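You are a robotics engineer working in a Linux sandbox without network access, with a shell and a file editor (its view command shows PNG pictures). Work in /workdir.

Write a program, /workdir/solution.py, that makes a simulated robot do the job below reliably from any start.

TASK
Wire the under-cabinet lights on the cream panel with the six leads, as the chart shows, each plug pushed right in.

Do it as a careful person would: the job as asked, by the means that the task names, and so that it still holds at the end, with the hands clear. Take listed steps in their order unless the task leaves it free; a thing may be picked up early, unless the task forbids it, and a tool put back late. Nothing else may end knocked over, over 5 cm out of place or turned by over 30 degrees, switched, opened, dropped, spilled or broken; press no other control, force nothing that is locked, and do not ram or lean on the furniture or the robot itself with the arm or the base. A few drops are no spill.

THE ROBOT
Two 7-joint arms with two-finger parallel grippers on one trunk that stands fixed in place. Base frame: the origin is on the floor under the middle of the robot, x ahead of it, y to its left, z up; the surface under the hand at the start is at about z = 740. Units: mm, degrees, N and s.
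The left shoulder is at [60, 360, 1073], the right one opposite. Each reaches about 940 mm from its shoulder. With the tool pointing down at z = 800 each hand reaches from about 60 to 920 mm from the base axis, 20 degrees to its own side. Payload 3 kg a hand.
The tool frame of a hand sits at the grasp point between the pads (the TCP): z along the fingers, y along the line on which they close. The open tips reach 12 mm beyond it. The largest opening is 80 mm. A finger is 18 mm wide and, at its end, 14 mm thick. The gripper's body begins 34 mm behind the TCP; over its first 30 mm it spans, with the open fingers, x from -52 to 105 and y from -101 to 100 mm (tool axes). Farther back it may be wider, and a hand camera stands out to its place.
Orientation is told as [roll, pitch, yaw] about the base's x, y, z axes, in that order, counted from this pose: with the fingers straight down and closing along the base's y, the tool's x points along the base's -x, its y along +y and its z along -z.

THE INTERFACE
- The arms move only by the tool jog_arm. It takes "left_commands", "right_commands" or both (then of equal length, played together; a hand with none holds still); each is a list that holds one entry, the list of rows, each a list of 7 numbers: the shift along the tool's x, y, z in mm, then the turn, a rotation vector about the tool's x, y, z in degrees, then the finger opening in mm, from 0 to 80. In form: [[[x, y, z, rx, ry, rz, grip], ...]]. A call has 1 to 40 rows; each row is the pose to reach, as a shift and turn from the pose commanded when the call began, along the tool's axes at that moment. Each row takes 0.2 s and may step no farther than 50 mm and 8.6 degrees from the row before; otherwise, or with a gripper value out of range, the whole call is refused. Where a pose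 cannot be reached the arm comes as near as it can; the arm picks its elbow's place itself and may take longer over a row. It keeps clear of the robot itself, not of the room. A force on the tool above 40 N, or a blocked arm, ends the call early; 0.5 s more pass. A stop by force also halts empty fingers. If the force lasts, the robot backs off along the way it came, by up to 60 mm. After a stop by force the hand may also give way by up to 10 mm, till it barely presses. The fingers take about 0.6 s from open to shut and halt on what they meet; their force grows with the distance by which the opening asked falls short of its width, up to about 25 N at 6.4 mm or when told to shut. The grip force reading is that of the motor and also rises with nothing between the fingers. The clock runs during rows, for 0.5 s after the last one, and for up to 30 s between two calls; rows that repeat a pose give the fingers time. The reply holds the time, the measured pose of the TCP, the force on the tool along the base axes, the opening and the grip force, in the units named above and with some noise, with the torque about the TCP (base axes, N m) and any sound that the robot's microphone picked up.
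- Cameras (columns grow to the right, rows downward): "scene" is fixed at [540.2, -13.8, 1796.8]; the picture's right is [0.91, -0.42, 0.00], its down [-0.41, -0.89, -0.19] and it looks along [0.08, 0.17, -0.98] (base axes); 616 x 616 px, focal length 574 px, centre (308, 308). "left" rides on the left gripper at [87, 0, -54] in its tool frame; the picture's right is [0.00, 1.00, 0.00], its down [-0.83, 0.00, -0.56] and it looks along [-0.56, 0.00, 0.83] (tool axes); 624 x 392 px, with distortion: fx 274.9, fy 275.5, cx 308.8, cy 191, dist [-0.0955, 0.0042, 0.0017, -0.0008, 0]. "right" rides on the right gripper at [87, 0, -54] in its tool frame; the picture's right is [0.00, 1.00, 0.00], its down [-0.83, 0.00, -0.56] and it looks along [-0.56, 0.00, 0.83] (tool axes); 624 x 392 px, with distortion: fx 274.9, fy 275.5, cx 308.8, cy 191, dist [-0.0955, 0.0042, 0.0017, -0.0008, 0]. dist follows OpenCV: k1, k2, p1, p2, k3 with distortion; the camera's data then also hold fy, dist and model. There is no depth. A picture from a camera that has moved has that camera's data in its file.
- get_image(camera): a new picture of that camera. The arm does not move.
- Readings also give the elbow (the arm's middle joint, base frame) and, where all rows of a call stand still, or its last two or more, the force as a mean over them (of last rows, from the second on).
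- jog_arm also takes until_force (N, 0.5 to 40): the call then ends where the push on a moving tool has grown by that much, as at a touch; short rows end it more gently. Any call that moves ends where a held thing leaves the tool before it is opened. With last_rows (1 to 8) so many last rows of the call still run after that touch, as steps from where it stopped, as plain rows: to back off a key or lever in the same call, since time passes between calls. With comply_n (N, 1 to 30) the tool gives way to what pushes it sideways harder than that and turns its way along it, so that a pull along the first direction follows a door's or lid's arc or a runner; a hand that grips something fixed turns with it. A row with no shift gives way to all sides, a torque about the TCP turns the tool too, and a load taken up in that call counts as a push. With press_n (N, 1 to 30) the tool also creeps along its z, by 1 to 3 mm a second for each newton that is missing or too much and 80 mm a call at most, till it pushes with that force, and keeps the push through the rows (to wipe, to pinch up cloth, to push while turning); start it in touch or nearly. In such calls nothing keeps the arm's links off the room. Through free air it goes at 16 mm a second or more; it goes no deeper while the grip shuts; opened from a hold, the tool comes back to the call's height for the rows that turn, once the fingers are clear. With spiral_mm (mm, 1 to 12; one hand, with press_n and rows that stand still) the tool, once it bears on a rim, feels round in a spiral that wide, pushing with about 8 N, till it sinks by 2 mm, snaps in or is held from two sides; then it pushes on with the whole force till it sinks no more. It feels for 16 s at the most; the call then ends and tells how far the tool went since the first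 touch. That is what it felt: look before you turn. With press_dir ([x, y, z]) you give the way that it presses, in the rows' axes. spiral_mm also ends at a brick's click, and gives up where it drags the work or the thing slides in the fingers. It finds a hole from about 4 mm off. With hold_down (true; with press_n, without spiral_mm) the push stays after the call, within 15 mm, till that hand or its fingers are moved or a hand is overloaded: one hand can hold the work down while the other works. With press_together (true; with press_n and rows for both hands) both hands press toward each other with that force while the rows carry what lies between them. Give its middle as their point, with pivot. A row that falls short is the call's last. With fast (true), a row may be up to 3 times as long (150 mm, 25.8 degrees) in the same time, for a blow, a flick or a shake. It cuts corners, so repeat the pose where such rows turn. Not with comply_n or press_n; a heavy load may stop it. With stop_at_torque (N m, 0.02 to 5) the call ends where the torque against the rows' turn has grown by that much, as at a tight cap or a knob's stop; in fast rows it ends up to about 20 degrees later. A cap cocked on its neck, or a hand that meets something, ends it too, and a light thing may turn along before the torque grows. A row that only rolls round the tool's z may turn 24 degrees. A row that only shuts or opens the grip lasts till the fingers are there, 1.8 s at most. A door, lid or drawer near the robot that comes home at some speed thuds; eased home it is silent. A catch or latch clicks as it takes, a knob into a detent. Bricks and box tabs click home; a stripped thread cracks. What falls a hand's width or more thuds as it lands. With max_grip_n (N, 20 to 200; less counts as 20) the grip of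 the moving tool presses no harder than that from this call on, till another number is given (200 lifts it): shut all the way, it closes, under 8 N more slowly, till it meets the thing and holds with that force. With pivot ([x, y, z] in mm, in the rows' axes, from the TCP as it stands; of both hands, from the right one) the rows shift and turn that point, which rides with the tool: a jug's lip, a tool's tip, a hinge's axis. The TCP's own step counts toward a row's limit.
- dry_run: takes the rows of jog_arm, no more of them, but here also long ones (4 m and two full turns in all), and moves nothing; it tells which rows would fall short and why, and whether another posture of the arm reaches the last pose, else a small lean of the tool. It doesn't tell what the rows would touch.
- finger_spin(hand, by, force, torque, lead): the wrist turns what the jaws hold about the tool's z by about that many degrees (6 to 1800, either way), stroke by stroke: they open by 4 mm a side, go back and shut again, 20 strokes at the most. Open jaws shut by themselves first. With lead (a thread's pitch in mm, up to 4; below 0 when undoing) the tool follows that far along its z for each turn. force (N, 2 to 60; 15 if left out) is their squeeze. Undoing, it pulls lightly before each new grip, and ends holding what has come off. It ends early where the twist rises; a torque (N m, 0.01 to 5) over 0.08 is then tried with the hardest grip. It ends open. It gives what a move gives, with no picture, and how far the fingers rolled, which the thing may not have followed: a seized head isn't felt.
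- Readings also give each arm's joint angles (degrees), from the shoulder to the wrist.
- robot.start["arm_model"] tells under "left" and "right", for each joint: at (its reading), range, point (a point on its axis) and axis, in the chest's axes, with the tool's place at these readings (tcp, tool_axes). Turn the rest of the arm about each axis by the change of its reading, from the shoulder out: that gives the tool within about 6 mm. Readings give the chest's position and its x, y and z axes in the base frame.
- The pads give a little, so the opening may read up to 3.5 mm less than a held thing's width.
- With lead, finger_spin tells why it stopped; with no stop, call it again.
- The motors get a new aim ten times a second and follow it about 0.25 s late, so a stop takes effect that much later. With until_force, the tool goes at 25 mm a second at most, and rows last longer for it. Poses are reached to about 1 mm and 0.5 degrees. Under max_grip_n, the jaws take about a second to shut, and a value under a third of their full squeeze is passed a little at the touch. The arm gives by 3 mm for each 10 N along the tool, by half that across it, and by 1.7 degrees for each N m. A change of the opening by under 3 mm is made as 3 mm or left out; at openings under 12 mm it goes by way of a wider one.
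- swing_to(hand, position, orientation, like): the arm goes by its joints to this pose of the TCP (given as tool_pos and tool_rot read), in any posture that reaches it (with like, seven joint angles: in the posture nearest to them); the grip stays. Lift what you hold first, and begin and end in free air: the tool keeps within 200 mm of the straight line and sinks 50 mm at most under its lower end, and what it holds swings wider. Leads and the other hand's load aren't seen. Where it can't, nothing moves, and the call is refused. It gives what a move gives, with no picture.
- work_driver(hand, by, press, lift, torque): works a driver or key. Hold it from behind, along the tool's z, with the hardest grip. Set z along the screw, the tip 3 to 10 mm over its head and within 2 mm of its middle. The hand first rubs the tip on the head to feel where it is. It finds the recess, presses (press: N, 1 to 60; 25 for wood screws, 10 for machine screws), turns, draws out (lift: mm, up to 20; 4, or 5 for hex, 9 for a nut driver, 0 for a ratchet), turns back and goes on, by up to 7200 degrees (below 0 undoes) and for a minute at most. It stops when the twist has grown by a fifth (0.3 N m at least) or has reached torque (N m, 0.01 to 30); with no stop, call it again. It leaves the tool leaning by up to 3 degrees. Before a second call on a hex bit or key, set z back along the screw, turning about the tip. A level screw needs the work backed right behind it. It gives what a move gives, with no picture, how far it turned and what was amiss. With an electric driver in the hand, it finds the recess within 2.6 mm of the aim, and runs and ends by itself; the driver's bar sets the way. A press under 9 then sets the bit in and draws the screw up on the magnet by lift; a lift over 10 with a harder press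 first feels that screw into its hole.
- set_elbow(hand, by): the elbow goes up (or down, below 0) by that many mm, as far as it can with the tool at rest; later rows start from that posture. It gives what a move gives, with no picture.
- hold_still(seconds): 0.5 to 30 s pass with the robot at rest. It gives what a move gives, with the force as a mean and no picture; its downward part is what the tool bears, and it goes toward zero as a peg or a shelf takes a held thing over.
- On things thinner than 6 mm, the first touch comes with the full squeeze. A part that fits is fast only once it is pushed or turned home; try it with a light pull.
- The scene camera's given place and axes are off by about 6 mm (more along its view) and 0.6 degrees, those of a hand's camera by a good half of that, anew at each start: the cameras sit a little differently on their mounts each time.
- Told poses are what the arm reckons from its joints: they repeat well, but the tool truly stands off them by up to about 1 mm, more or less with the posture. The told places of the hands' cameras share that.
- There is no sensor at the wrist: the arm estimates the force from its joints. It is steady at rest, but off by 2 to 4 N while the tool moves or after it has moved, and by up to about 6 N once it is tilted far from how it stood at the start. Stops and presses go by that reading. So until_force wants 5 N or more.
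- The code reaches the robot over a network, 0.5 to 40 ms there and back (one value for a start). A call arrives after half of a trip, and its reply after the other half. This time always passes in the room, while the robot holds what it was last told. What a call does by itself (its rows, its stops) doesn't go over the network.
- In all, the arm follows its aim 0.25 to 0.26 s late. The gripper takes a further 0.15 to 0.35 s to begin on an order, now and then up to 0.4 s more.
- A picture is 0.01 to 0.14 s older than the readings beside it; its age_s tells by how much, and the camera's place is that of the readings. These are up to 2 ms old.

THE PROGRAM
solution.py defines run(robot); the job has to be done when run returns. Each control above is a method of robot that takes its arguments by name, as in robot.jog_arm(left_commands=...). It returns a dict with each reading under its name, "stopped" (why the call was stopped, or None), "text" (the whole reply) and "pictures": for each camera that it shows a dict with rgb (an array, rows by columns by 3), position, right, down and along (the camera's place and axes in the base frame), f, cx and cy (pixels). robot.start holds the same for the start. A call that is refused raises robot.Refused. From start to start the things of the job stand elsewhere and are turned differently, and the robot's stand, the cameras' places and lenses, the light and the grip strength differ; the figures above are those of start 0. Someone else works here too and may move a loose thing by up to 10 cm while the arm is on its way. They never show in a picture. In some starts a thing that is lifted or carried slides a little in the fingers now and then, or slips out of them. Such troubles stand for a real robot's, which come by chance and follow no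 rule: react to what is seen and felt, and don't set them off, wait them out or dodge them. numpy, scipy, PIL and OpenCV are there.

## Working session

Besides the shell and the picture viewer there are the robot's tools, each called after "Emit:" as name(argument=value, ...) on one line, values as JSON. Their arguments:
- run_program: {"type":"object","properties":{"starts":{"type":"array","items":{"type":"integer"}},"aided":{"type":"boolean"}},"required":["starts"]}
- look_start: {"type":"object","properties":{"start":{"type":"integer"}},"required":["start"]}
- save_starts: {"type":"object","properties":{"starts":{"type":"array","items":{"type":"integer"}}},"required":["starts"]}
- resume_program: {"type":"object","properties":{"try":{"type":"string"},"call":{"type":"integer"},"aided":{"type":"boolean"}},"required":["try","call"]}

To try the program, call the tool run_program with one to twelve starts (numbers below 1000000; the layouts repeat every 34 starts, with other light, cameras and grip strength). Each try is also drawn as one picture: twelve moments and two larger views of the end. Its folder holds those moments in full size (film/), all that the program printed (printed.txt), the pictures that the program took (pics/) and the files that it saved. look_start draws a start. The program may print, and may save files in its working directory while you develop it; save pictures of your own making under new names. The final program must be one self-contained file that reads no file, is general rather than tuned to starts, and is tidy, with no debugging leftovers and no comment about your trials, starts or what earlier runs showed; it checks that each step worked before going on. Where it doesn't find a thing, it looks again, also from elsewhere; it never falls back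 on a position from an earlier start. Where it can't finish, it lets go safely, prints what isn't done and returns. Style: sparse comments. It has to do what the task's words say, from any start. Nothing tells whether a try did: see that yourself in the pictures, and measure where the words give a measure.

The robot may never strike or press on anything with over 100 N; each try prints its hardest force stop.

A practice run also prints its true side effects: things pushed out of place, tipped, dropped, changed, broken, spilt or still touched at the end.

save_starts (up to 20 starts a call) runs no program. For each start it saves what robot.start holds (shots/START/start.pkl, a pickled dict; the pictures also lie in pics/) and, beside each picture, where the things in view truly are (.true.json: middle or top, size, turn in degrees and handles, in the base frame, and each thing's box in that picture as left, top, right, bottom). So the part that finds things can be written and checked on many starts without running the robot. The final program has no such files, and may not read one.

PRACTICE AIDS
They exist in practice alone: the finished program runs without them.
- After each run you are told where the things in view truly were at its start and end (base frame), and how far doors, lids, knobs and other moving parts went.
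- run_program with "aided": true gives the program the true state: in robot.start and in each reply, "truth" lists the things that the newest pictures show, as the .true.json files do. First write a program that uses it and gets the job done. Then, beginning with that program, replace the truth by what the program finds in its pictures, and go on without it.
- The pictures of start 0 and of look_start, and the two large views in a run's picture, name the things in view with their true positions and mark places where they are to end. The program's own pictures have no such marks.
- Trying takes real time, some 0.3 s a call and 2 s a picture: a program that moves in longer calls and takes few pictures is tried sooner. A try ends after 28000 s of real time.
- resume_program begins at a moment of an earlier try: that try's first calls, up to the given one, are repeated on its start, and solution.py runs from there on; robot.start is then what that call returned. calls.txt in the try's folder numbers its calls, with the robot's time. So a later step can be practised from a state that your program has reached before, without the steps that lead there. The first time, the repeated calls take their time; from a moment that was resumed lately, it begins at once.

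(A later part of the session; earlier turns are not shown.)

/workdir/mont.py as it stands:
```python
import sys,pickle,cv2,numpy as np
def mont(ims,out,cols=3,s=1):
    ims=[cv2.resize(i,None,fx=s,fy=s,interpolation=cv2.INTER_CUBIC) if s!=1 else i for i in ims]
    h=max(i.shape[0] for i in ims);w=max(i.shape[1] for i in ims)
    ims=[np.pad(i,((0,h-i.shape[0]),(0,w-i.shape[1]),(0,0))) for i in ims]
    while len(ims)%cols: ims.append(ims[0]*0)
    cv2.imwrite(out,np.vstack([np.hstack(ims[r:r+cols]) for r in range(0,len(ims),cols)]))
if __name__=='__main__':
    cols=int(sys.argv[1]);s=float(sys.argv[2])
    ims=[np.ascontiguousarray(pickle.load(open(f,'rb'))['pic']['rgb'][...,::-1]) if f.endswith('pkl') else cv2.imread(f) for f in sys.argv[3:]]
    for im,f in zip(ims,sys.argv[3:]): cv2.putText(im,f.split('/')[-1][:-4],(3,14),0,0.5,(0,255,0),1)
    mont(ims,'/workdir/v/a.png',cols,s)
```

```bash
cd /workdir; cat build.sh; wc -l src/* wrap.py dev.py; cat src/1_head.py src/2_vision.py
```

```text
cd /workdir; cat src/[0-9]*.py > solution.py; [ "$1" = final ] || cat wrap.py >> solution.py; python3 -c "import solution" ; rm -f log.txt
   98 src/1_head.py
  238 src/2_vision.py
   86 src/3_hand.py
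   73 src/4_plan.py
  276 src/5_job.py
   82 wrap.py
   22 dev.py
  875 total
"""Wires the under-cabinet light panel: six leads, twelve plugs. Units: mm, degrees, N."""
import itertools
from dataclasses import dataclass

import cv2
import numpy as np
from scipy.optimize import least_squares, linear_sum_assignment
from scipy.spatial.transform import Rotation

# Panel frame: origin in the mouth of SPLITTER IN, y toward the driver, x away from the leads.
SOCKETS = {
    "DRIVER OUT": (0, 265), "DIMMER IN": (0, 173), "DIMMER SENSE": (0, 130), "DIMMER OUT": (0, 87),
    "SPLITTER IN": (0, 0), "SPLITTER A": (0, -40), "SPLITTER B": (0, -80), "SPLITTER C": (0, -120),
    "BRASS PUCK": (-2, -190), "BLACK PUCK": (-58, -265), "BAR": (-70, -23), "SENSOR": (-70, 265),
}
CHART = [
    ("white", "BRASS PUCK", "SPLITTER B"), ("white", "BLACK PUCK", "SPLITTER C"), ("white", "SPLITTER A", "BAR"),
    ("red", "SPLITTER IN", "DIMMER OUT"), ("red", "DIMMER IN", "DRIVER OUT"), ("grey", "DIMMER SENSE", "SENSOR"),
]
COLOUR = {socket: colour for colour, *ends in CHART for socket in ends}
PANEL_TOP, BOARD, TABLE = -24, -33, -39
PANEL_EDGES = (-93, 32, -400, 385)
BLOCKS = [  # x from, x to, y from, y to, top
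    (-26, 26, 240, 370, 0), (-26, 26, 65, 195, 0), (-26, 26, -140, 20, 0),
    (-83, -57, 250, 330, 0), (-83, -57, -43, 27, 0), (-82, -58, 30, 210, -11),
    (-15, 11, -210, -175, 0), (-32, 28, -270, -210, -6), (-71, -45, -285, -250, 0), (-88, -28, -345, -285, -6),
    (*PANEL_EDGES, PANEL_TOP), (-104, 43, -411, -370, -19), (-104, 43, 355, 396, -19),
]
SPLITTER_MIDDLE, DIMMER_MIDDLE = (0, -60), (0, 130)
TABLE_Z = 740

# Plug frame: origin in the middle of the body, x toward the nose, z across the wide face.
BODY = np.array([13.0, 6.0, 8.0])
ROUND = 2.2
NOSE = {"white": 9, "red": 10, "grey": 14}
HOLE = {"white": (5.8, 13.3), "red": (6.3, 6.3), "grey": (4.3, 4.3)}
CORD = 290

UP = np.array([0.0, 0.0, 1.0])


class Trouble(Exception):
    """A step did not work out."""


def turn(vector):
    return Rotation.from_rotvec(vector, degrees=True).as_matrix()


def unit(v):
    return v / np.linalg.norm(v, axis=-1, keepdims=True)


def heading(angle):
    return np.array([np.cos(np.radians(angle)), np.sin(np.radians(angle)), 0.0])


def bearing(v):
    return np.degrees(np.arctan2(v[1], v[0]))


def length(v):
    return np.linalg.norm(v, axis=-1)


class Frame:
    def __init__(self, origin, axes):
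        self.origin, self.axes = np.asarray(origin, float), np.asarray(axes, float)

    def place(self, local):
        return np.asarray(local, float) @ self.axes.T + self.origin

    def local(self, points):
        return (points - self.origin) @ self.axes

    def __matmul__(self, other):
        return Frame(self.place(other.origin), self.axes @ other.axes)

    def inverse(self):
        return Frame(-self.origin @ self.axes, self.axes.T)

    def shifted(self, by):
        return Frame(self.origin + by, self.axes)

    def nudged(self, by):
        """Shifted by by[:3] and turned by by[3:], both in its own axes."""
        return self @ Frame(by[:3], turn(by[3:]))


def socket_at(panel, name):
    return panel.place([*SOCKETS[name], 0])


def box_distance(points, half):
    q = np.abs(points) - half
    return length(np.maximum(q, 0)) + np.minimum(q.max(-1), 0)


class View:
    """A picture with its camera; `mount` corrects the told place of the camera."""

    def __init__(self, picture, mount=np.zeros(6)):
        self.rgb = picture["rgb"].astype(np.float32)
        self.told = Frame(picture["position"], np.column_stack([picture[k] for k in ("right", "down", "along")]))
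        self.eye = self.told.nudged(mount)
        self.focal = np.array([picture["f"], picture.get("fy", picture["f"])])
        self.centre = np.array([picture["cx"], picture["cy"]])
        self.dist = np.array(picture.get("dist", np.zeros(5)), float)

    def project(self, points, eye=None):
        p = (eye or self.eye).local(points)
        x, y = (np.clip(p[..., i] / np.maximum(p[..., 2], 1), -1.6, 1.6) for i in (0, 1))
        k1, k2, p1, p2, k3 = self.dist
        r = x * x + y * y
        s = 1 + r * (k1 + r * (k2 + r * k3))
        bent = [x * s + 2 * p1 * x * y + p2 * (r + 2 * x * x), y * s + p1 * (r + 2 * y * y) + 2 * p2 * x * y]
        return np.stack(bent, -1) * self.focal + self.centre

    def rays(self, pixels):
        flat = cv2.undistortPoints(((pixels - self.centre) / self.focal)[:, None], np.eye(3), self.dist)[:, 0]
        return unit(np.column_stack([flat, np.ones(len(flat))])) @ self.eye.axes.T

    def sample(self, image, points):
        uv = self.project(points).astype(np.float32)
        return cv2.remap(image, uv[..., 0], uv[..., 1], cv2.INTER_LINEAR)

    def shows(self, points, margin=8):
        """Inside the picture, and above the rows that the fingers fill."""
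        uv = self.project(points)
        limit = [self.rgb.shape[1] - margin, self.centre[1] + 0.24 * self.focal[1]]
        return (uv > margin).all(-1) & (uv < limit).all(-1)

    def tint(self, colour):
        """About 0 on wood, lit or shaded, and about 1 on a lead of this colour."""
        r, g, b = cv2.GaussianBlur(self.rgb, (0, 0), 0.5).transpose(2, 0, 1)
        wood = (r > 1.08 * g) & (r < 1.7 * g) & (g > 1.15 * b) & (g < 2.2 * b) & (r > 25)
        if wood.sum() < 500:
            return np.zeros_like(r)
        level = np.median(r[wood])
        if colour == "red":
            return (r - np.median(r[wood] / g[wood]) * g) / (0.6 * level)
        return (b - np.median(b[wood] / r[wood]) * r) / (0.5 * level)


def grid(frame, xs, ys, z=0.0):
    """Points of a level plane of the frame; rows follow xs, columns ys."""
    x, y = np.meshgrid(xs, ys, indexing="ij")
    return frame.place(np.stack([x, y, np.full_like(x, z, dtype=float)], -1))


def find_panel(view):
    """Rough frame of the panel, from its yellow splitter and blue dimmer."""
    points = grid(Frame([0, 0, TABLE_Z - TABLE], np.eye(3)), np.arange(300, 1100, 2), np.arange(-700, 800, 2))
    r, g, b = np.log(view.sample(cv2.GaussianBlur(view.rgb, (0, 0), 1), points) + 4).transpose(2, 0, 1)
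    lit, sallow = g > np.log(40), 2.4 * g - 1.4 * r - b
    if not lit.any():
        return None
    yellow = lit & (sallow > np.median(sallow[lit]) + 0.11) & (r > g)
    blue = lit & (b - r > 0.11) & (b - r < 0.8) & (b > g)
    blobs = []
    for mask, long in ((yellow, 160), (blue, 130)):
        mask = cv2.morphologyEx(mask.astype(np.uint8), cv2.MORPH_CLOSE, np.ones((5, 5)))
        mask = cv2.morphologyEx(mask, cv2.MORPH_OPEN, np.ones((7, 7)))
        rects = [cv2.minAreaRect(c) for c in cv2.findContours(mask, cv2.RETR_EXTERNAL, cv2.CHAIN_APPROX_SIMPLE)[0]]
        blobs.append([points[round(v), round(u)] for (u, v), size, _ in rects
                      if -25 < 2 * max(size) - long < 60 and 35 < 2 * min(size) < 115])
    apart = DIMMER_MIDDLE[1] - SPLITTER_MIDDLE[1]
    for splitter, dimmer in itertools.product(*blobs):
        if abs(length(dimmer - splitter) - apart) < 25:
            axes = turn(UP * (bearing(dimmer - splitter) - 90))
            return Frame((splitter + dimmer) / 2 - axes @ [0, SPLITTER_MIDDLE[1] + apart / 2, 0], axes)
    return None


def find_hole(view, panel, name, gate):
    """Pixel of a socket's mouth within `gate` of where the panel's frame puts it, or None."""
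    spot = Frame(socket_at(panel, name), panel.axes)
    sight = view.eye.origin - spot.origin
    if length(sight) > 270 or sight[2] < 0.3 * length(sight) or not view.shows(spot.origin):
        return None
    half, cell = np.array(HOLE[COLOUR[name]]) / 2, 0.25
    reach = np.ceil((half + 3) / cell)
    inner = grid(Frame(np.zeros(3), np.eye(3)), *(np.arange(-n, n + 1) * cell for n in reach))[..., :2]
    edge = box_distance(inner, half) if COLOUR[name] == "white" else length(inner) - half[0]
    shape = np.tanh(edge / 0.7).astype(np.float32)
    slack = int(gate / cell)
    patch = view.sample(view.rgb.max(2), grid(spot, *(np.arange(-n - slack, n + slack + 1) * cell for n in reach)))
    match = cv2.matchTemplate(patch, shape, cv2.TM_CCOEFF_NORMED)
    i, j = np.unravel_index(match.argmax(), match.shape)
    under = patch[i:i + shape.shape[0], j:j + shape.shape[1]]
    if match[i, j] < 0.8 or not 0 < min(i, j) <= max(i, j) < 2 * slack or under[edge < -1].mean() > 0.8 * under[edge > 1.5].mean():
        return None
    peak = [k + (a - c) / (2 * (a - 2 * b + c)) for k, (a, b, c) in ((i, match[i - 1:i + 2, j]), (j, match[i, j - 1:j + 2]))]
    return view.project(spot.place([*((np.array(peak) - slack) * cell), 0]))


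def fit_panel(views, panel, mount, gates, panel_slack, mount_slack):
    """Fits the panel (x, y, z, turn) and the camera's mount to the sockets in view."""
    x, errors = np.zeros(10), np.zeros((0, 2))

    def unpack(x):
        return panel.nudged([*x[:3], 0, 0, x[3]]), mount + x[4:]

    def misses(x):
        frame, fix = unpack(x)
        eyes = {view: view.told.nudged(fix) for view in views}
        return np.array([view.project(socket_at(frame, name), eyes[view]) - uv for view, name, uv in seen])

    for gate in gates:
        frame, fix = unpack(x)
        for view in views:
            view.eye = view.told.nudged(fix)
        seen = [(view, name, find_hole(view, frame, name, gate)) for view in views for name in SOCKETS]
        seen = [s for s in seen if s[2] is not None]
        if not seen:
            return panel, mount, []
        slack = np.r_[panel_slack, mount_slack]
        x = slack * least_squares(lambda w: np.r_[softened(misses(w * slack).ravel() / 0.3), w], x / slack).x
        errors = length(misses(x))
    return *unpack(x), [name for (_, name, _), e in zip(seen, errors) if e < 1.5]


def softened(residuals):
    """Residuals whose squares grow only as the logarithm, so that outliers count little."""
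    return np.sign(residuals) * np.sqrt(4 * np.log1p(residuals ** 2 / 4))


def plug_distance(points):
    """Signed distance to the body and its strain relief, in the plug's frame."""
    body = box_distance(points, BODY - ROUND) - ROUND
    back = -points[..., 0] - BODY[0]
    relief = np.maximum(length(points[..., 1:]) - 3.5 + back / 8, np.abs(back - 3) - 5)
    return np.minimum(body, relief)


def outline(view, plug, colour):
    """Rays through the edges that the lead's colour has around the plug."""
    corners = view.project(plug.place(list(itertools.product((-27, 20), (-13, 13), (-14, 14)))))
    low = np.maximum(corners.min(0), 0).astype(int)
    high = np.minimum(corners.max(0), view.rgb.shape[1::-1]).astype(int)
    if (high - low).min() < 8:
        return np.zeros((0, 3))
    crop = cv2.resize(view.tint(colour)[low[1]:high[1], low[0]:high[0]], None, fx=4, fy=4, interpolation=cv2.INTER_CUBIC)
    disc = cv2.getStructuringElement(cv2.MORPH_ELLIPSE, (17, 17))
    top, bottom = cv2.dilate(crop, disc), cv2.erode(crop, disc)
    contours = cv2.findContours((crop > (top + bottom) / 2).astype(np.uint8), cv2.RETR_LIST, cv2.CHAIN_APPROX_NONE)[0]
    u, v = np.concatenate([np.zeros((0, 2), int), *(c[::4, 0] for c in contours)]).T
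    sharp = (top[v, u] > 0.35) & (bottom[v, u] < 0.5 * top[v, u])
    sharp &= (np.minimum(u, v) > 0) & (u < crop.shape[1] - 1) & (v < crop.shape[0] - 1)
    pixels = (np.column_stack([u, v])[sharp] + 0.5) / 4 - 0.5 + low
    return view.rays(pixels) if len(pixels) else np.zeros((0, 3))


def fit_plug(views, plug, colour, slack, gates=(5, 2.5, 1.2)):
    """Fits the plug's shape to its outlines. Returns its frame and the worst view's share of matched outline."""
    rays = [outline(view, plug, colour) for view in views]
    eyes = np.concatenate([np.tile(view.eye.origin, (len(r), 1)) for view, r in zip(views, rays)])
    owner = np.concatenate([np.full(len(r), i) for i, r in enumerate(rays)])
    rays, slack, w = np.concatenate(rays), np.asarray(slack, float), np.zeros(6)
    if len(rays) < 20:
        return plug, 0.0

    def grazes(frame):
        """Where each ray comes nearest to the plug, and how near."""
        depth = ((frame.origin - eyes) * rays).sum(1)[:, None] + np.arange(-20, 20, 0.7)
        points = eyes[:, None] + depth[..., None] * rays[:, None]
        gaps = plug_distance(frame.local(points))
        return points[np.arange(len(rays)), gaps.argmin(1)], gaps.min(1)

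    for gate in np.repeat(gates, 2):
        frame = plug.nudged(w * slack)
        points, gaps = grazes(frame)
        x, across = frame.local(points)[:, 0], length(frame.local(points)[:, 1:])
        used = (np.abs(gaps) < gate) & (x > -20) & ((x < 12) | (across > 4.5))
        if used.sum() < 20:
            return plug, 0.0
        normals = np.stack([plug_distance(frame.local(points[used] + d)) - plug_distance(frame.local(points[used] - d))
                            for d in 0.7 * np.eye(3)], -1)
        normals = unit(normals - rays[used] * (normals * rays[used]).sum(1, keepdims=True) + 1e-9) @ frame.axes
        slopes = -np.column_stack([normals, np.radians(np.cross(frame.local(points[used]), normals))]) * slack
        weights = 1 / (0.3 * gate) / np.hypot(1, gaps[used] / (0.3 * gate))
        w = w + np.linalg.lstsq(np.r_[slopes * weights[:, None], np.eye(6)], np.r_[-gaps[used] * weights, -w], rcond=None)[0]
    frame = plug.nudged(w * slack)
    points, gaps = grazes(frame)
    on_body = (np.abs(gaps) < 0.6) & (np.abs(frame.local(points)[:, 0]) < 12)
    return frame, min((on_body & (owner == i)).sum() / (0.85 * 48 * view.focal[0] / length(view.eye.origin - frame.origin))
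                      for i, view in enumerate(views))


def panel_colour(views, panel):
    """The colour of the panel's bare middle strip, as a reference for white."""
    points = grid(panel, np.arange(-46, -36, 2), np.arange(-170, 340, 4), PANEL_TOP)
    return np.median(np.concatenate([view.sample(view.rgb, points)[view.shows(points)] for view in views]), 0)


def hidden_by_panel(view, panel):
    mask = np.zeros(view.rgb.shape[:2], np.uint8)
    for x0, x1, y0, y1, top in BLOCKS:
        cuts = np.linspace(y0 - 1.5, y1 + 1.5, 2 + int((y1 - y0) / 60))
        for ys in zip(cuts, cuts[1:]):
            uv = view.project(panel.place(list(itertools.product((x0 - 1.5, x1 + 1.5), ys, (max(top - 24, BOARD), top)))))
            cv2.fillConvexPoly(mask, cv2.convexHull(uv.round().astype(np.int32)), 1)
    return mask


def spot_plugs(view, panel, white):
    """Colours and rough frames of the plugs that lie beside the panel."""
    middle = panel.local(view.eye.origin + 230 * view.eye.axes[:, 2])
    points = grid(panel, np.arange(-330, 160.0), middle[1] + np.arange(-330, 330.0), BOARD + BODY[2])
    sight = view.eye.origin - points
    good = view.shows(points) & (sight[..., 2] > 0.6 * length(sight))
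    beside = view.sample(hidden_by_panel(view, panel), points) == 0
    r, g, b = view.sample(cv2.GaussianBlur(view.rgb, (0, 0), 0.6) / white.astype(np.float32), points).transpose(2, 0, 1)
    angles, found = np.arange(0, 360, 4), []
    spokes = np.array([heading(a)[:2] for a in angles])[:, None] * np.arange(14, 37)[:, None]
    for colour, mask in (("red", (r > 1.75 * g + 0.03)), ("white", (b > 0.85 * r + 0.01) & beside)):
        mask = (mask & good).astype(np.uint8)
        bodies = cv2.morphologyEx(mask, cv2.MORPH_OPEN, cv2.getStructuringElement(cv2.MORPH_ELLIPSE, (9, 9)))
        count, labels, stats, centres = cv2.connectedComponentsWithStats(bodies)
        soft = cv2.GaussianBlur(mask.astype(np.float32), (0, 0), 1.5)
        for k in range(1, count):
            j, i, wide, tall, area = stats[k]
            near = np.s_[max(i - 4, 0):i + tall + 4, max(j - 4, 0):j + wide + 4]
            if not 200 < area < 1000 or max(wide, tall) > 52 or not good[near].all():
                continue
            at = (centres[k][::-1] + spokes).astype(np.float32)
            cord = cv2.remap(soft, at[..., 1], at[..., 0], cv2.INTER_LINEAR).mean(1)
            if cord.max() < 0.35:
                continue
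            shade = np.percentile(r[labels == k], 80) / np.percentile(r[near][mask[near] == 0], 60)
            origin = points[round(centres[k][1]), round(centres[k][0])]
            found.append(("grey" if colour == "white" and shade < 1.53 else colour,
                          Frame(origin, panel.axes @ turn(UP * (angles[cord.argmax()] + 180)))))
    return found
```

```bash
cd /workdir; cat src/3_hand.py src/4_plan.py
```

```text
DOWN = np.diag([-1.0, 1.0, -1.0])
CAMERA = np.array([87.0, 0.0, -54.0])


def pose(origin, roll=0.0, pitch=0.0, yaw=0.0):
    return Frame(origin, Rotation.from_euler("xyz", [roll, pitch, yaw], degrees=True).as_matrix() @ DOWN)


class Hand:
    def __init__(self, robot, side):
        self.robot, self.side, self.reply = robot, side, robot.start
        self.sign = 1 if side == "left" else -1
        self.shoulder = np.add(robot.start["chest position"], robot.start["arm_model"][side]["point"][0])
        self.mid_yaw = -40 if side == "left" else 70
        self.aim, self.grip = self.tool, min(self.read("opening"), 80.0)
        self.mount, self.white, self.panel_z = np.zeros(6), None, None
        self.heard = ""

    def read(self, name):
        return np.array(self.reply[f"{self.side}_{name}"], float)[()]

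    @property
    def tool(self):
        return pose(self.read("tool_pos"), *self.read("tool_rot"))

    def numbers(self, frame):
        """Position and angles, the yaw counted within the wrist's range."""
        roll, pitch, yaw = Rotation.from_matrix(frame.axes @ DOWN).as_euler("xyz", degrees=True)
        return np.array([*frame.origin, roll, pitch, (yaw - self.mid_yaw + 180) % 360 + self.mid_yaw - 180])

    def path(self, waypoints, step, swing):
        poses, last = [], self.numbers(self.aim)
        for goal in map(self.numbers, waypoints):
            count = max(1, int(np.ceil(max(length((goal - last)[:3]) / step, length((goal - last)[3:]) / swing))))
            poses += [pose(n[:3], *n[3:]) for n in np.linspace(last, goal, count + 1)[1:]]
            last = goal
        return poses

    def commands(self, poses):
        steps = [self.aim.inverse() @ p for p in poses]
        rows = [[*map(float, [*s.origin, *Rotation.from_matrix(s.axes).as_rotvec(degrees=True), self.grip])] for s in steps]
        return {f"{self.side}_commands": [rows]}

    def jog(self, poses, **options):
        self.reply = self.robot.jog_arm(**self.commands(poses), **options)
        self.heard += str(self.reply.get("heard", ""))

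    def move(self, *waypoints, step=40, swing=7, rest=0, grip=None, **options):
        """Returns False where a force stopped the hand."""
        self.grip = self.grip if grip is None else grip
        poses = self.path(waypoints or [self.aim], step, swing)
        poses += poses[-1:] * rest
        for k in range(0, len(poses), 20):
            self.jog(poses[k:k + 20], **options)
            if self.reply["stopped"]:
                line = self.path(poses[k:k + 20], 0.25, 1)
                self.aim = min(line, key=lambda p: length(p.origin - self.tool.origin))
                if length(self.aim.origin - self.tool.origin) > 3:
                    self.aim = self.tool
                return False
            self.aim = poses[k:k + 20][-1]
        return True

    def go(self, *waypoints, **options):
        """A move through free air."""
        if not self.move(*waypoints, **options):
            raise Trouble(f"the {self.side} hand was stopped on its way")
        miss = self.aim.inverse() @ self.tool
        if length(miss.origin) > 3.5 or np.trace(miss.axes) < 2.997:
            self.aim = self.tool
            return False
        return True

    def look(self):
        return View(self.robot.get_image(camera=self.side)["pictures"][self.side], self.mount)

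    def stretch(self, frame):
        """Distance of the wrist from the shoulder."""
        x, y, z = frame.local(self.shoulder)
        return np.hypot(np.hypot(x, y) - 88, z + 207)

    def rise(self, z):
        if self.aim.origin[2] < z - 1:
            self.go(self.aim.shifted(UP * (z - self.aim.origin[2])))


def shell(outline_xz, y0, y1, pitch=7):
    """Points on the sides of a prism of the tool's frame."""
    corners = np.array(outline_xz, float)
    ring = np.concatenate([np.linspace(a, b, 2 + int(length(b - a) / pitch))[:-1] for a, b in zip(corners, np.roll(corners, -1, 0))])
    return np.array([(x, y, z) for x, z in ring for y in np.linspace(y0, y1, 2 + int(abs(y1 - y0) / pitch))])


PALM = np.concatenate([
    shell([(-23, -35), (23, -35), (31, -60), (31, -95), (-31, -95), (-31, -60)], -101, 101, 10),
    shell([(-52, -45), (-30, -45), (-30, -83), (-52, -83)], -18, 18),
    shell([(97, -47), (108, -67), (90, -81), (28, -100), (28, -88), (77, -61)], -12, 12),
    shell([(-45, -100), (45, -100), (45, -170), (-45, -170)], -35, 35, 14),
])


def hand_points(opening):
    finger = np.concatenate([shell([(-9, 12), (9, 12), (9, -8), (-9, -8)], 0, 14, 6),
                             shell([(-9, -8), (9, -8), (10, -35), (-10, -35)], 8, 26, 9)]) + [0, opening / 2, 0]
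    return np.concatenate([PALM, finger, finger * [1, -1, 1]])


def clearance(tool, opening, boxes):
    """Least gap between the hand and the boxes; the fingertips may come nearer than the rest."""
    local = hand_points(opening)
    points, bonus = tool.place(local), 3.0 * (local[:, 2] > 0)
    near = [(frame, half) for frame, half in boxes if box_distance(frame.local(tool.origin), half) < 190]
    return min([20, *((box_distance(frame.local(points), half) + bonus).min() for frame, half in near)])


@dataclass
class Grasp:
    angle: float  # between the fingers and the plug's nose
    back: float  # of the TCP behind the body's front face
    roll: float = 0
    flip: bool = False  # the camera on the cord's side

    def tool(self, plug):
        nose = plug.axes[:, 0]
        up = turn(nose * self.roll) @ unit(UP - nose * nose[2])
        c, s = heading(self.angle)[:2]
        x, z = (s * nose + c * up) * (-1 if self.flip else 1), c * nose - s * up
        height = 12 * s + 9 * abs(c) - 4
        return Frame(plug.origin + (BODY[0] - self.back) * nose + height * up, np.column_stack([x, np.cross(z, x), z]))


def is_flat(plug):
    return abs(plug.axes[2, 1]) > abs(plug.axes[2, 2])


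def squeezed(tool, plug, flat):
    """The plug's frame in the tool's, once the pads have centred and squared it."""
    hold = tool.inverse() @ plug
    nose, across = unit(hold.axes[:, 0] * [1, 0, 1]), np.array([0.0, 1.0, 0.0])
    side = np.cross(across, nose) if flat else across
    return Frame(hold.origin * [1, 0, 1], np.column_stack([nose, side, np.cross(nose, side)]))


def seated(hold, mouth, lean):
    """The tool's frame with the held plug home in a socket, leaning toward the bearing `lean`."""
    nose, across = hold.axes[:, 0], np.array([0.0, 1.0, 0.0])
    toward = unit(np.cross(across, nose))
    axes = np.column_stack([-UP, heading(lean), np.cross(-UP, heading(lean))]) @ np.array([nose, toward, np.cross(nose, toward)])
    return Frame(mouth - axes @ hold.place([BODY[0], 0, 0]), axes)


@dataclass(eq=False)
class Plug:
    colour: str
    frame: Frame
    mate: "Plug" = None
    socket: str = None
```

```bash
cd /workdir; cat src/5_job.py wrap.py dev.py
```

```text
OPEN = 30


class Job:
    def __init__(self, robot):
        self.robot = robot
        self.hands = [Hand(robot, "left"), Hand(robot, "right")]
        self.panel, self.plugs, self.active, self.views = None, [], None, []

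    def level(self, height):
        return self.panel.origin[2] + height

    def use(self, hand):
        """Parks the other hand."""
        if self.active is not hand:
            for other in self.hands:
                if other is not hand:
                    self.park(other)
            self.active = hand
            if hand and hand.panel_z:
                self.panel.origin[2] = hand.panel_z

    def park(self, hand):
        hand.rise(TABLE_Z + 230)
        hand.go(pose([430, 430 * hand.sign, TABLE_Z + 260]))

    def locate_panel(self):
        self.panel = find_panel(View(self.robot.start["pictures"]["scene"]))
        spots = [(self.hands[0], 250), (self.hands[1], -100), (self.hands[0], 500), (self.hands[1], -400)]
        while self.panel is None:
            if not spots:
                raise Trouble("the panel was not found")
            hand, y = spots.pop(0)
            self.use(hand)
            hand.go(pose([640, y, TABLE_Z + 260]), grip=80, rest=1)
            self.panel = find_panel(hand.look())

    def calibrate(self, hand, stations):
        """Looks at the sockets from several sides, to learn the panel's place and the camera's mount."""
        self.use(hand)
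        views = []
        for *origin, pitch, yaw in stations:
            hand.go(self.panel @ pose(origin, 0, pitch, yaw), grip=80, rest=1)
            views.append(hand.look())
            if len(views) == 1 and hand is self.hands[0]:
                self.panel = find_panel(views[0]) or self.panel
        self.panel, hand.mount, seen = fit_panel(views, self.panel, np.zeros(6), (11, 7, 4, 2), [10, 10, 5, 2], [3, 3, 6, .4, .4, .4])
        if len(seen) < 8:
            raise Trouble("the sockets were not recognised")
        hand.white, hand.panel_z = panel_colour(views, self.panel), self.panel.origin[2]

    def find_leads(self):
        """Finds the twelve plugs and pairs them."""
        left, right = self.hands
        for hand, x, y in ((right, -205, -220), (left, -205, 200), (left, -235, 0), (right, -250, -330), (left, -250, 330), (left, -150, 100)):
            self.use(hand)
            hand.rise(self.level(120))
            hand.go(self.panel @ pose([x, y, 175], 0, 10), rest=1)
            for colour, frame in spot_plugs(hand.look(), self.panel, hand.white):
                if all(length(frame.origin - p.frame.origin) > 18 for p in self.plugs):
                    self.plugs.append(Plug(colour, frame))
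            if len(self.plugs) >= 12:
                break

        def misfit(pair):
            a, b = (p.frame for p in pair)
            span = a.place([-21, 0, 0]) - b.place([-21, 0, 0])
            return abs(length(span) - CORD) / 100 + length(unit(span) - a.axes[:, 0]) + length(unit(span) + b.axes[:, 0])

        for a, b in sorted(itertools.combinations(self.plugs, 2), key=misfit):
            if a.colour == b.colour and not a.mate and not b.mate:
                a.mate, b.mate = b, a
        self.plugs = [p for p in self.plugs if p.mate]

    def survey(self, hand, point):
        """Two pictures of a place."""
        self.use(hand)
        hand.rise(self.level(140))
        out = bearing(point - hand.shoulder)
        views = []
        for behind, aside in ((130, -45), (50, 45)):
            eye = np.array([*point[:2], self.level(195)]) - behind * heading(out) + aside * hand.sign * heading(out + 90)
            tool = pose(eye, yaw=out)
            hand.go(tool.shifted(-tool.axes @ CAMERA), grip=OPEN, rest=1)
            views.append(hand.look())
        return views

    def measure(self, views, colour, rough):
        fits = [fit_plug(views, rough.nudged([0, 0, -2 * (roll > 0), roll, 0, 0]), colour, [6, 6, 6, 20, 10, 12]) for roll in (0, 90)]
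        return max(fits, key=lambda fit: fit[1])

    def update(self, hand, views, wanted):
        """Brings the places of the loose plugs up to date; tells whether the wanted one was seen."""
        missing, found = [p for p in self.plugs if not p.socket], []
        for colour, rough in [spot for view in views[::-1] for spot in spot_plugs(view, self.panel, hand.white)]:
            same = [p for p in self.plugs if not p.socket and length(p.frame.origin - rough.origin) < 9]
            if same and same[0] is not wanted:
                missing = [p for p in missing if p is not same[0]]
            elif all(length(frame.origin - rough.origin) > 14 for _, frame in found):
                frame, quality = self.measure(views, colour, rough)
                if quality > 0.8:
                    found.append((colour, frame))
        cost = np.array([[np.sqrt(length(p.frame.origin - frame.origin)) + 6 * (not views[-1].shows(p.frame.origin)) + 2 * (p.colour != colour)
                          + 100 * ((p.colour == "red") != (colour == "red")) for p in missing] for colour, frame in found])
        seen = False
        for i, j in zip(*linear_sum_assignment(cost.reshape(len(found), len(missing)))):
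            if cost[i, j] < 50:
                missing[j].frame = found[i][1]
                seen |= missing[j] is wanted
        return seen

    def locate(self, hand, plug):
        for shift in ((0, 0), (-40, 110), (-40, -110)):
            self.views = self.survey(hand, plug.frame.origin + self.panel.axes @ [*shift, 0])
            if self.update(hand, self.views, plug):
                return
        raise Trouble(f"a {plug.colour} plug was not found")

    def obstacles(self, moved):
        """Boxes that the hand must not touch, and boxes around the cords that rise from the sockets."""
        def box(x0, x1, y0, y1, z1, z0=-80):
            return self.panel.nudged([(x0 + x1) / 2, (y0 + y1) / 2, (z0 + z1) / 2, 0, 0, 0]), np.array([x1 - x0, y1 - y0, z1 - z0]) / 2

        hard, soft = [box(*block) for block in BLOCKS] + [box(-600, 400, -900, 900, BOARD)], []
        for plug in self.plugs:
            if plug.socket:
                x, y = SOCKETS[plug.socket]
                hard += [box(x - 8, x + 8, y - 8, y + 8, 26, 0), box(x - 3, x + 3, y - 3, y + 3, 34, 0)]
                soft.append(box(x - 12, x + 12, y - 12, y + 12, 100, 34))
            elif plug is not moved:
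                hard.append((plug.frame, BODY + [9, 1, 0]))
        return hard, soft

    def pose_cost(self, hand, tool, opening, obstacles):
        yaw, stretch = hand.numbers(tool)[5], hand.stretch(tool)
        if stretch > 712 or abs(yaw - hand.mid_yaw) > 160:
            return np.inf
        hard, soft = (clearance(tool, opening, boxes) for boxes in obstacles)
        return np.inf if hard < 1.5 else max(0, 7 - hard) ** 2 + max(0, 10 - soft) / 2 + max(0, stretch - 690) / 3

    def best_lean(self, hand, plug, hold, socket, obstacles):
        flat = abs(hold.axes[1, 2]) > 0.7
        leans = range(60, 271, 15) if plug.colour != "white" else [180] if flat else [90, 270]
        mouth, options = socket_at(self.panel, socket), []
        for lean in bearing(self.panel.axes[:, 0]) + np.array(leans):
            cost = self.pose_cost(hand, seated(hold, mouth, lean), 26 if flat else 22, obstacles)
            options.append((cost + 2 * heading(lean) @ unit(plug.mate.frame.origin - mouth) + 2, lean))
        return min(options)

    def plan(self, hand, plug, socket):
        """The grasp that leaves most room, both where the plug lies and at its socket."""
        obstacles, options = self.obstacles(plug), []
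        for angle, back in itertools.product((36, 38, 41, 45, 50), (21, 24)):
            grasps = [Grasp(angle, back, roll) for roll in (0, -6, 6, -12, 12)]
            costs = [self.pose_cost(hand, g.tool(plug.frame), OPEN, obstacles) + abs(g.roll) / 2 for g in grasps]
            if min(costs) < np.inf:
                grasp = grasps[np.argmin(costs)]
                hold = squeezed(grasp.tool(plug.frame), plug.frame, is_flat(plug.frame))
                cost = self.best_lean(hand, plug, hold, socket, obstacles)[0]
                options.append((min(costs) + cost + abs(angle - 42) / 4 + (back - 21) / 2, grasp))
        return min(options, key=lambda option: option[0], default=(np.inf, None))

    def pick(self, hand, plug, grasp):
        """Takes the plug; returns its frame in the tool's."""
        above = grasp.tool(plug.frame).shifted(45 * UP)
        if not hand.go(above.shifted(70 * UP), above, grip=OPEN, rest=1):
            raise Trouble("the plug is out of reach")
        frame, quality = fit_plug([*self.views, hand.look()], plug.frame, plug.colour, [3, 3, 3, 10, 6, 6])
        if quality < 0.7:
            raise Trouble("the plug is no longer where it was")
        plug.frame = frame
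        tool = grasp.tool(frame)
        hand.go(tool.shifted(15 * UP), step=15)
        if not hand.move(tool, step=4, rest=1, until_force=10):
            raise Trouble("the fingers met something on the way down")
        self.taken = tool
        hand.move(grip=0, rest=1)
        width = hand.read("opening")
        if min(abs(width - 11.4), abs(width - 15.4)) > 1.3:
            raise Trouble(f"the fingers closed to {width:.1f} mm")
        return squeezed(hand.tool, frame, width > 13.4)

    def check_hold(self, hand, plug, hold, view):
        if hand.read("opening") < 9:
            raise Trouble("the plug slipped out")
        slack = [3, 1, 1, 0.1, 3, 1] if abs(hold.axes[1, 1]) > 0.7 else [3, 1, 1, 0.1, 1, 3]
        frame, quality = fit_plug([view], hand.tool @ hold, plug.colour, slack)
        return hand.tool.inverse() @ frame, quality

    def insert(self, hand, plug, hold, socket):
        self.check_hold(hand, plug, hold, hand.look())
        hand.go(hand.aim.shifted(40 * UP), step=15, rest=1)
        self.check_hold(hand, plug, hold, hand.look())
        cost, lean = self.best_lean(hand, plug, hold, socket, self.obstacles(plug))
        if cost == np.inf:
            raise Trouble("no room to insert the plug as it is held")
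        seat = seated(hold, socket_at(self.panel, socket), lean)
        hover = seat.shifted(75 * UP)
        stage = self.panel.local(hover.origin)
        stage = Frame(self.panel.place([-125, *stage[1:]]), hover.axes)
        hand.go(hand.aim.shifted(30 * UP), stage, hover, step=25, rest=1)
        views = [hand.look()]
        hand.go(seat.shifted(40 * UP), step=15, rest=1)
        views.append(hand.look())
        self.check_hold(hand, plug, hold, views[-1])
        self.panel, _, seen = fit_panel(views, self.panel, hand.mount, (7, 3), [4, 4, 0.5, 0.3], np.full(6, 1e-3))
        seat = seated(hold, socket_at(self.panel, socket), lean)
        nose = NOSE[plug.colour]
        hand.go(seat.shifted((nose + 4) * UP), step=12, rest=2)
        hand.heard = ""
        hand.move(seat.shifted(-1 * UP), step=1.5, until_force=7)
        if hand.tool.origin[2] - seat.origin[2] > nose - 3:
            hand.jog([hand.aim] * 5, press_n=15, spiral_mm=4, press_dir=(-UP @ hand.aim.axes).tolist())
            hand.aim = hand.tool
        if hand.tool.origin[2] - seat.origin[2] > nose - 3:
            raise Trouble("the plug did not find the socket")
        for push in (3, 5, 7, 9):
            hand.move(hand.aim.shifted((seat.origin[2] - push - hand.aim.origin[2]) * UP), step=1.5, rest=2)
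            if "snap" in hand.heard and hand.read("contact_force")[2] > 10:
                break
        hand.look()
        hand.move(hand.aim.shifted((hand.tool.origin[2] - hand.aim.origin[2]) * UP))
        plug.socket, plug.frame = socket, hand.tool @ hold
        hand.move(grip=hand.read("opening") + 11, rest=1)
        hand.go(hand.aim.nudged([0, 0, -45, 0, 0, 0]), step=15)
        hand.look()
        hand.rise(self.level(170))
        pull = plug.mate.frame.origin - plug.frame.origin
        if not plug.mate.socket and length(pull) > CORD:
            plug.mate.frame = plug.mate.frame.shifted(pull * (CORD / length(pull) - 1) * [1, 1, 0])

    def connect(self, plug, socket):
        for _ in range(3):
            mouth = socket_at(self.panel, socket)
            hand = min(self.hands, key=lambda h: length(mouth - h.shoulder))
            try:
                self.locate(hand, plug)
                cost, grasp = self.plan(hand, plug, socket)
                if cost == np.inf:
                    raise Trouble("no room to take the plug")
                self.insert(hand, plug, self.pick(hand, plug, grasp), socket)
                return
            except Trouble as trouble:
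                print(f"{socket}: {trouble}")
                self.let_go(hand, plug)

    def let_go(self, hand, plug):
        if hand.grip == 0 and hand.read("opening") > 5:
            hand.rise(self.level(90))
            hand.go(self.taken.shifted(70 * UP), self.taken.shifted(15 * UP), step=25)
            hand.move(self.taken, step=4, until_force=8)
        hand.move(grip=OPEN)
        hand.rise(self.level(140))

    def work(self):
        left, right = self.hands
        self.locate_panel()
        self.calibrate(left, [(-50, 95, 115, 0, 0), (-25, 245, 80, 35, 90), (-40, 130, 110, -30, 0), (-25, -25, 80, 22, -90), (-10, -30, 110, -38, -90)])
        self.calibrate(right, [(-70, -155, 105, -10, 0), (-28, -185, 85, 20, -70), (-30, -185, 80, 5, 90), (-30, -230, 110, -38, 90)])
        self.find_leads()
        ends = {}
        for colour in NOSE:
            leads = [p for p in self.plugs if p.colour == colour and self.panel.local(p.frame.origin)[1] < self.panel.local(p.mate.frame.origin)[1]]
            leads.sort(key=lambda p: -self.panel.local(p.frame.origin + p.mate.frame.origin)[0])
            for plug, (_, low, high) in zip(leads, [row for row in CHART if row[0] == colour]):
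                ends[low], ends[high] = plug, plug.mate
        ends["SPLITTER A"], ends["BAR"] = ends["BAR"], ends["SPLITTER A"]
        ends["SPLITTER IN"], ends["DIMMER OUT"] = ends["DIMMER OUT"], ends["SPLITTER IN"]
        for socket in ["BRASS PUCK", "BLACK PUCK", "SPLITTER C", "SPLITTER B", "SPLITTER A", "BAR", "SPLITTER IN", "DIMMER OUT",
                       "DRIVER OUT", "DIMMER IN", "SENSOR", "DIMMER SENSE"]:
            self.connect(ends[socket], socket)
        self.use(None)


def run(robot):
    Job(robot).work()


# ---- practice wrapper ----
import pickle, time, traceback
np.set_printoptions(suppress=True, precision=1, linewidth=250)
_log = open("log.txt", "w"); _ev = []; _st = {"n": 0, "t": 0, "truth": {}, "t0": time.time()}
def LOG(*a):
    print(f"[{_st['n']} {_st['t']:.0f}s]", *a, file=_log, flush=True)
def _d(p):
    n = p.axes[:, 0]; side = unit(np.cross(UP, n) + 1e-9)
    return f"{p.origin} yaw {bearing(n):.1f} el {np.degrees(np.arcsin(np.clip(n[2],-1,1))):.1f} roll {np.degrees(np.arctan2(p.axes[:,1]@np.cross(n,side),p.axes[:,1]@side)):.1f}"
def _h(p):
    return f"{p.origin} ang {np.degrees(np.arctan2(p.axes[0,0],p.axes[2,0])):.1f}"
class _Proxy:
    def __init__(s, r):
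        s.r = r; s.start = r.start; s.Refused = r.Refused; s.last = r.start
    def __getattr__(s, name):
        def call(**kw):
            out = getattr(s.r, name)(**kw); _st["n"] += 1
            if name == "get_image":
                pic = out["pictures"][kw["camera"]]; pic["n"] = _st["n"]
                _ev.append(("pic", _st["n"], kw["camera"], {k: v for k, v in s.last.items() if k not in ("pictures", "text", "truth", "arm_model")}, out.get("truth")))
                LOG("PIC", kw["camera"])
            elif name == "dry_run":
                LOG("DRY", {k: v for k, v in out.items() if k != "pictures"})
            else:
                s.last = out; _st["t"] = out["time_s"]
                h = kw.get("hand") or ("left" if "left_commands" in kw else "right")
                rows = kw.get(h + "_commands", [[]])[0]
                LOG("  ", name[:3], h[0], len(rows), {k: v for k, v in kw.items() if "comm" not in k and k != "press_dir"} or "", out[h + "_tool_pos"], out[h + "_tool_rot"], "F", out[h + "_contact_force"], "o", out[h + "_opening"],
                    "q", np.round(out[h + "_joint angles"]).astype(int).tolist(), (out["stopped"] or "")[:90], out.get("heard", ""), out.get(f"the {h} tool went since the first touch", ""))
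            return out
        return call
def _trace(owner, name, show):
    f = owner[name] if isinstance(owner, dict) else getattr(owner, name)
    def g(*a, **k):
        t = time.process_time(); out = f(*a, **k)
        LOG(name, show(a, out), f"({time.process_time()-t:.1f})")
        return out
    owner.__setitem__(name, g) if isinstance(owner, dict) else setattr(owner, name, g)
_vi = View.__init__
def _view(s, picture, *a):
    _vi(s, picture, *a); s.n = picture.get("n", 0)
View.__init__ = _view
def _fp(a, o):
    _ev.append(("fit", [v.n for v in a[0]], a[2], (a[1].origin, a[1].axes), (o[0].origin, o[0].axes), o[1]))
    return f"{[v.n for v in a[0]]} {a[2]} {_d(o[0])} q {o[1]:.2f}"
def _pp(a, o):
    _ev.append(("panel", [v.n for v in a[0]], (o[0].origin.copy(), o[0].axes), o[1]))
    return f"{o[0].origin} {bearing(o[0].axes[:,0]):.2f} {np.round(o[1],2).tolist()} {len(o[2])} {o[2] if len(o[2])<8 else ''}"
def _ch(a, o):
    _ev.append(("hold", a[4].n, a[2].colour, (a[3].origin, a[3].axes)))
    return f"{_h(a[3])} -> {_h(o[0])} q {o[1]:.2f}"
_trace(globals(), "fit_plug", _fp)
_trace(globals(), "fit_panel", _pp)
_trace(Job, "check_hold", _ch)
_trace(Job, "plan", lambda a, o: f"{o[0]:.1f} {o[1]}")
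_trace(Job, "find_leads", lambda a, o: " | ".join(f"{p.colour} {p.frame.origin[:2]}" for p in a[0].plugs))
_seated = seated
_ins = Job.insert
def _insert(s, hand, plug, hold, socket):
    cost, lean = s.best_lean(hand, plug, hold, socket, s.obstacles(plug))
    LOG("INSERT", socket, "lean", round(lean), round(cost, 1))
    _ins(s, hand, plug, hold, socket)
    LOG("DONE", socket, "front", plug.frame.place([13, 0, 0]) - socket_at(s.panel, socket), "heard", hand.heard)
    print(socket, "ok", plug.frame.place([13, 0, 0]) - socket_at(s.panel, socket), hand.heard, f"{_st['t']:.0f}s real {time.time()-_st['t0']:.0f}")
    s.robot.get_image(camera="scene")
Job.insert = _insert
_con = Job.connect
def _connect(s, plug, socket):
    LOG("==== CONNECT", socket, _d(plug.frame)); _con(s, plug, socket)
Job.connect = _connect
_ti = Trouble.__init__
def _trouble(s, m): _ti(s, m); LOG("TROUBLE", m)
Trouble.__init__ = _trouble
_run = run
def run(robot):
    try:
        _run(_Proxy(robot))
    except Exception:
        LOG(traceback.format_exc()); print(traceback.format_exc()[-600:])
    pickle.dump(_ev, open("ev.pkl", "wb"))
import pickle,time,sys,glob,json
exec(''.join(open(f).read() for f in sorted(glob.glob('/workdir/src/[0-9]*.py'))))
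np.set_printoptions(suppress=True,precision=2,linewidth=200)
L=lambda f: pickle.load(open(f,'rb'))
from mont import mont
def desc(p):
    n=p.axes[:,0]; side=unit(np.cross(UP,n)); 
    return f"{p.origin} yaw {bearing(n):.1f} el {np.degrees(np.arcsin(n[2])):.1f} roll {np.degrees(np.arctan2(p.axes[:,1]@np.cross(n,side),p.axes[:,1]@side)):.1f}"
def draw(view,plug,colour=None,s=5,half=55):
    c=view.project(plug.origin); lo=np.round(c-half).astype(int)
    im=cv2.warpAffine(view.rgb[...,::-1].astype(np.uint8),np.array([[s,0,-lo[0]*s],[0,s,-lo[1]*s]],float),(2*half*s,2*half*s),flags=cv2.INTER_CUBIC)
    K=np.array(list(itertools.product((-1,1),repeat=3)))*BODY
    uv=(view.project(plug.place(K))-lo)*s
    for i in range(8):
        for j in range(i):
            if (K[i]!=K[j]).sum()==1: cv2.line(im,tuple(uv[i].astype(int).tolist()),tuple(uv[j].astype(int).tolist()),(0,255,0),1)
    a=(view.project(plug.place([[13,0,0],[22,0,0]]))-lo)*s
    cv2.line(im,tuple(a[0].astype(int).tolist()),tuple(a[1].astype(int).tolist()),(0,255,255),1)
    if colour:
        r=outline(view,plug,colour)
        for u in (view.project(view.eye.origin+100*r)-lo)*s: cv2.circle(im,tuple(u.astype(int).tolist()),1,(255,0,255),-1)
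    return im
```

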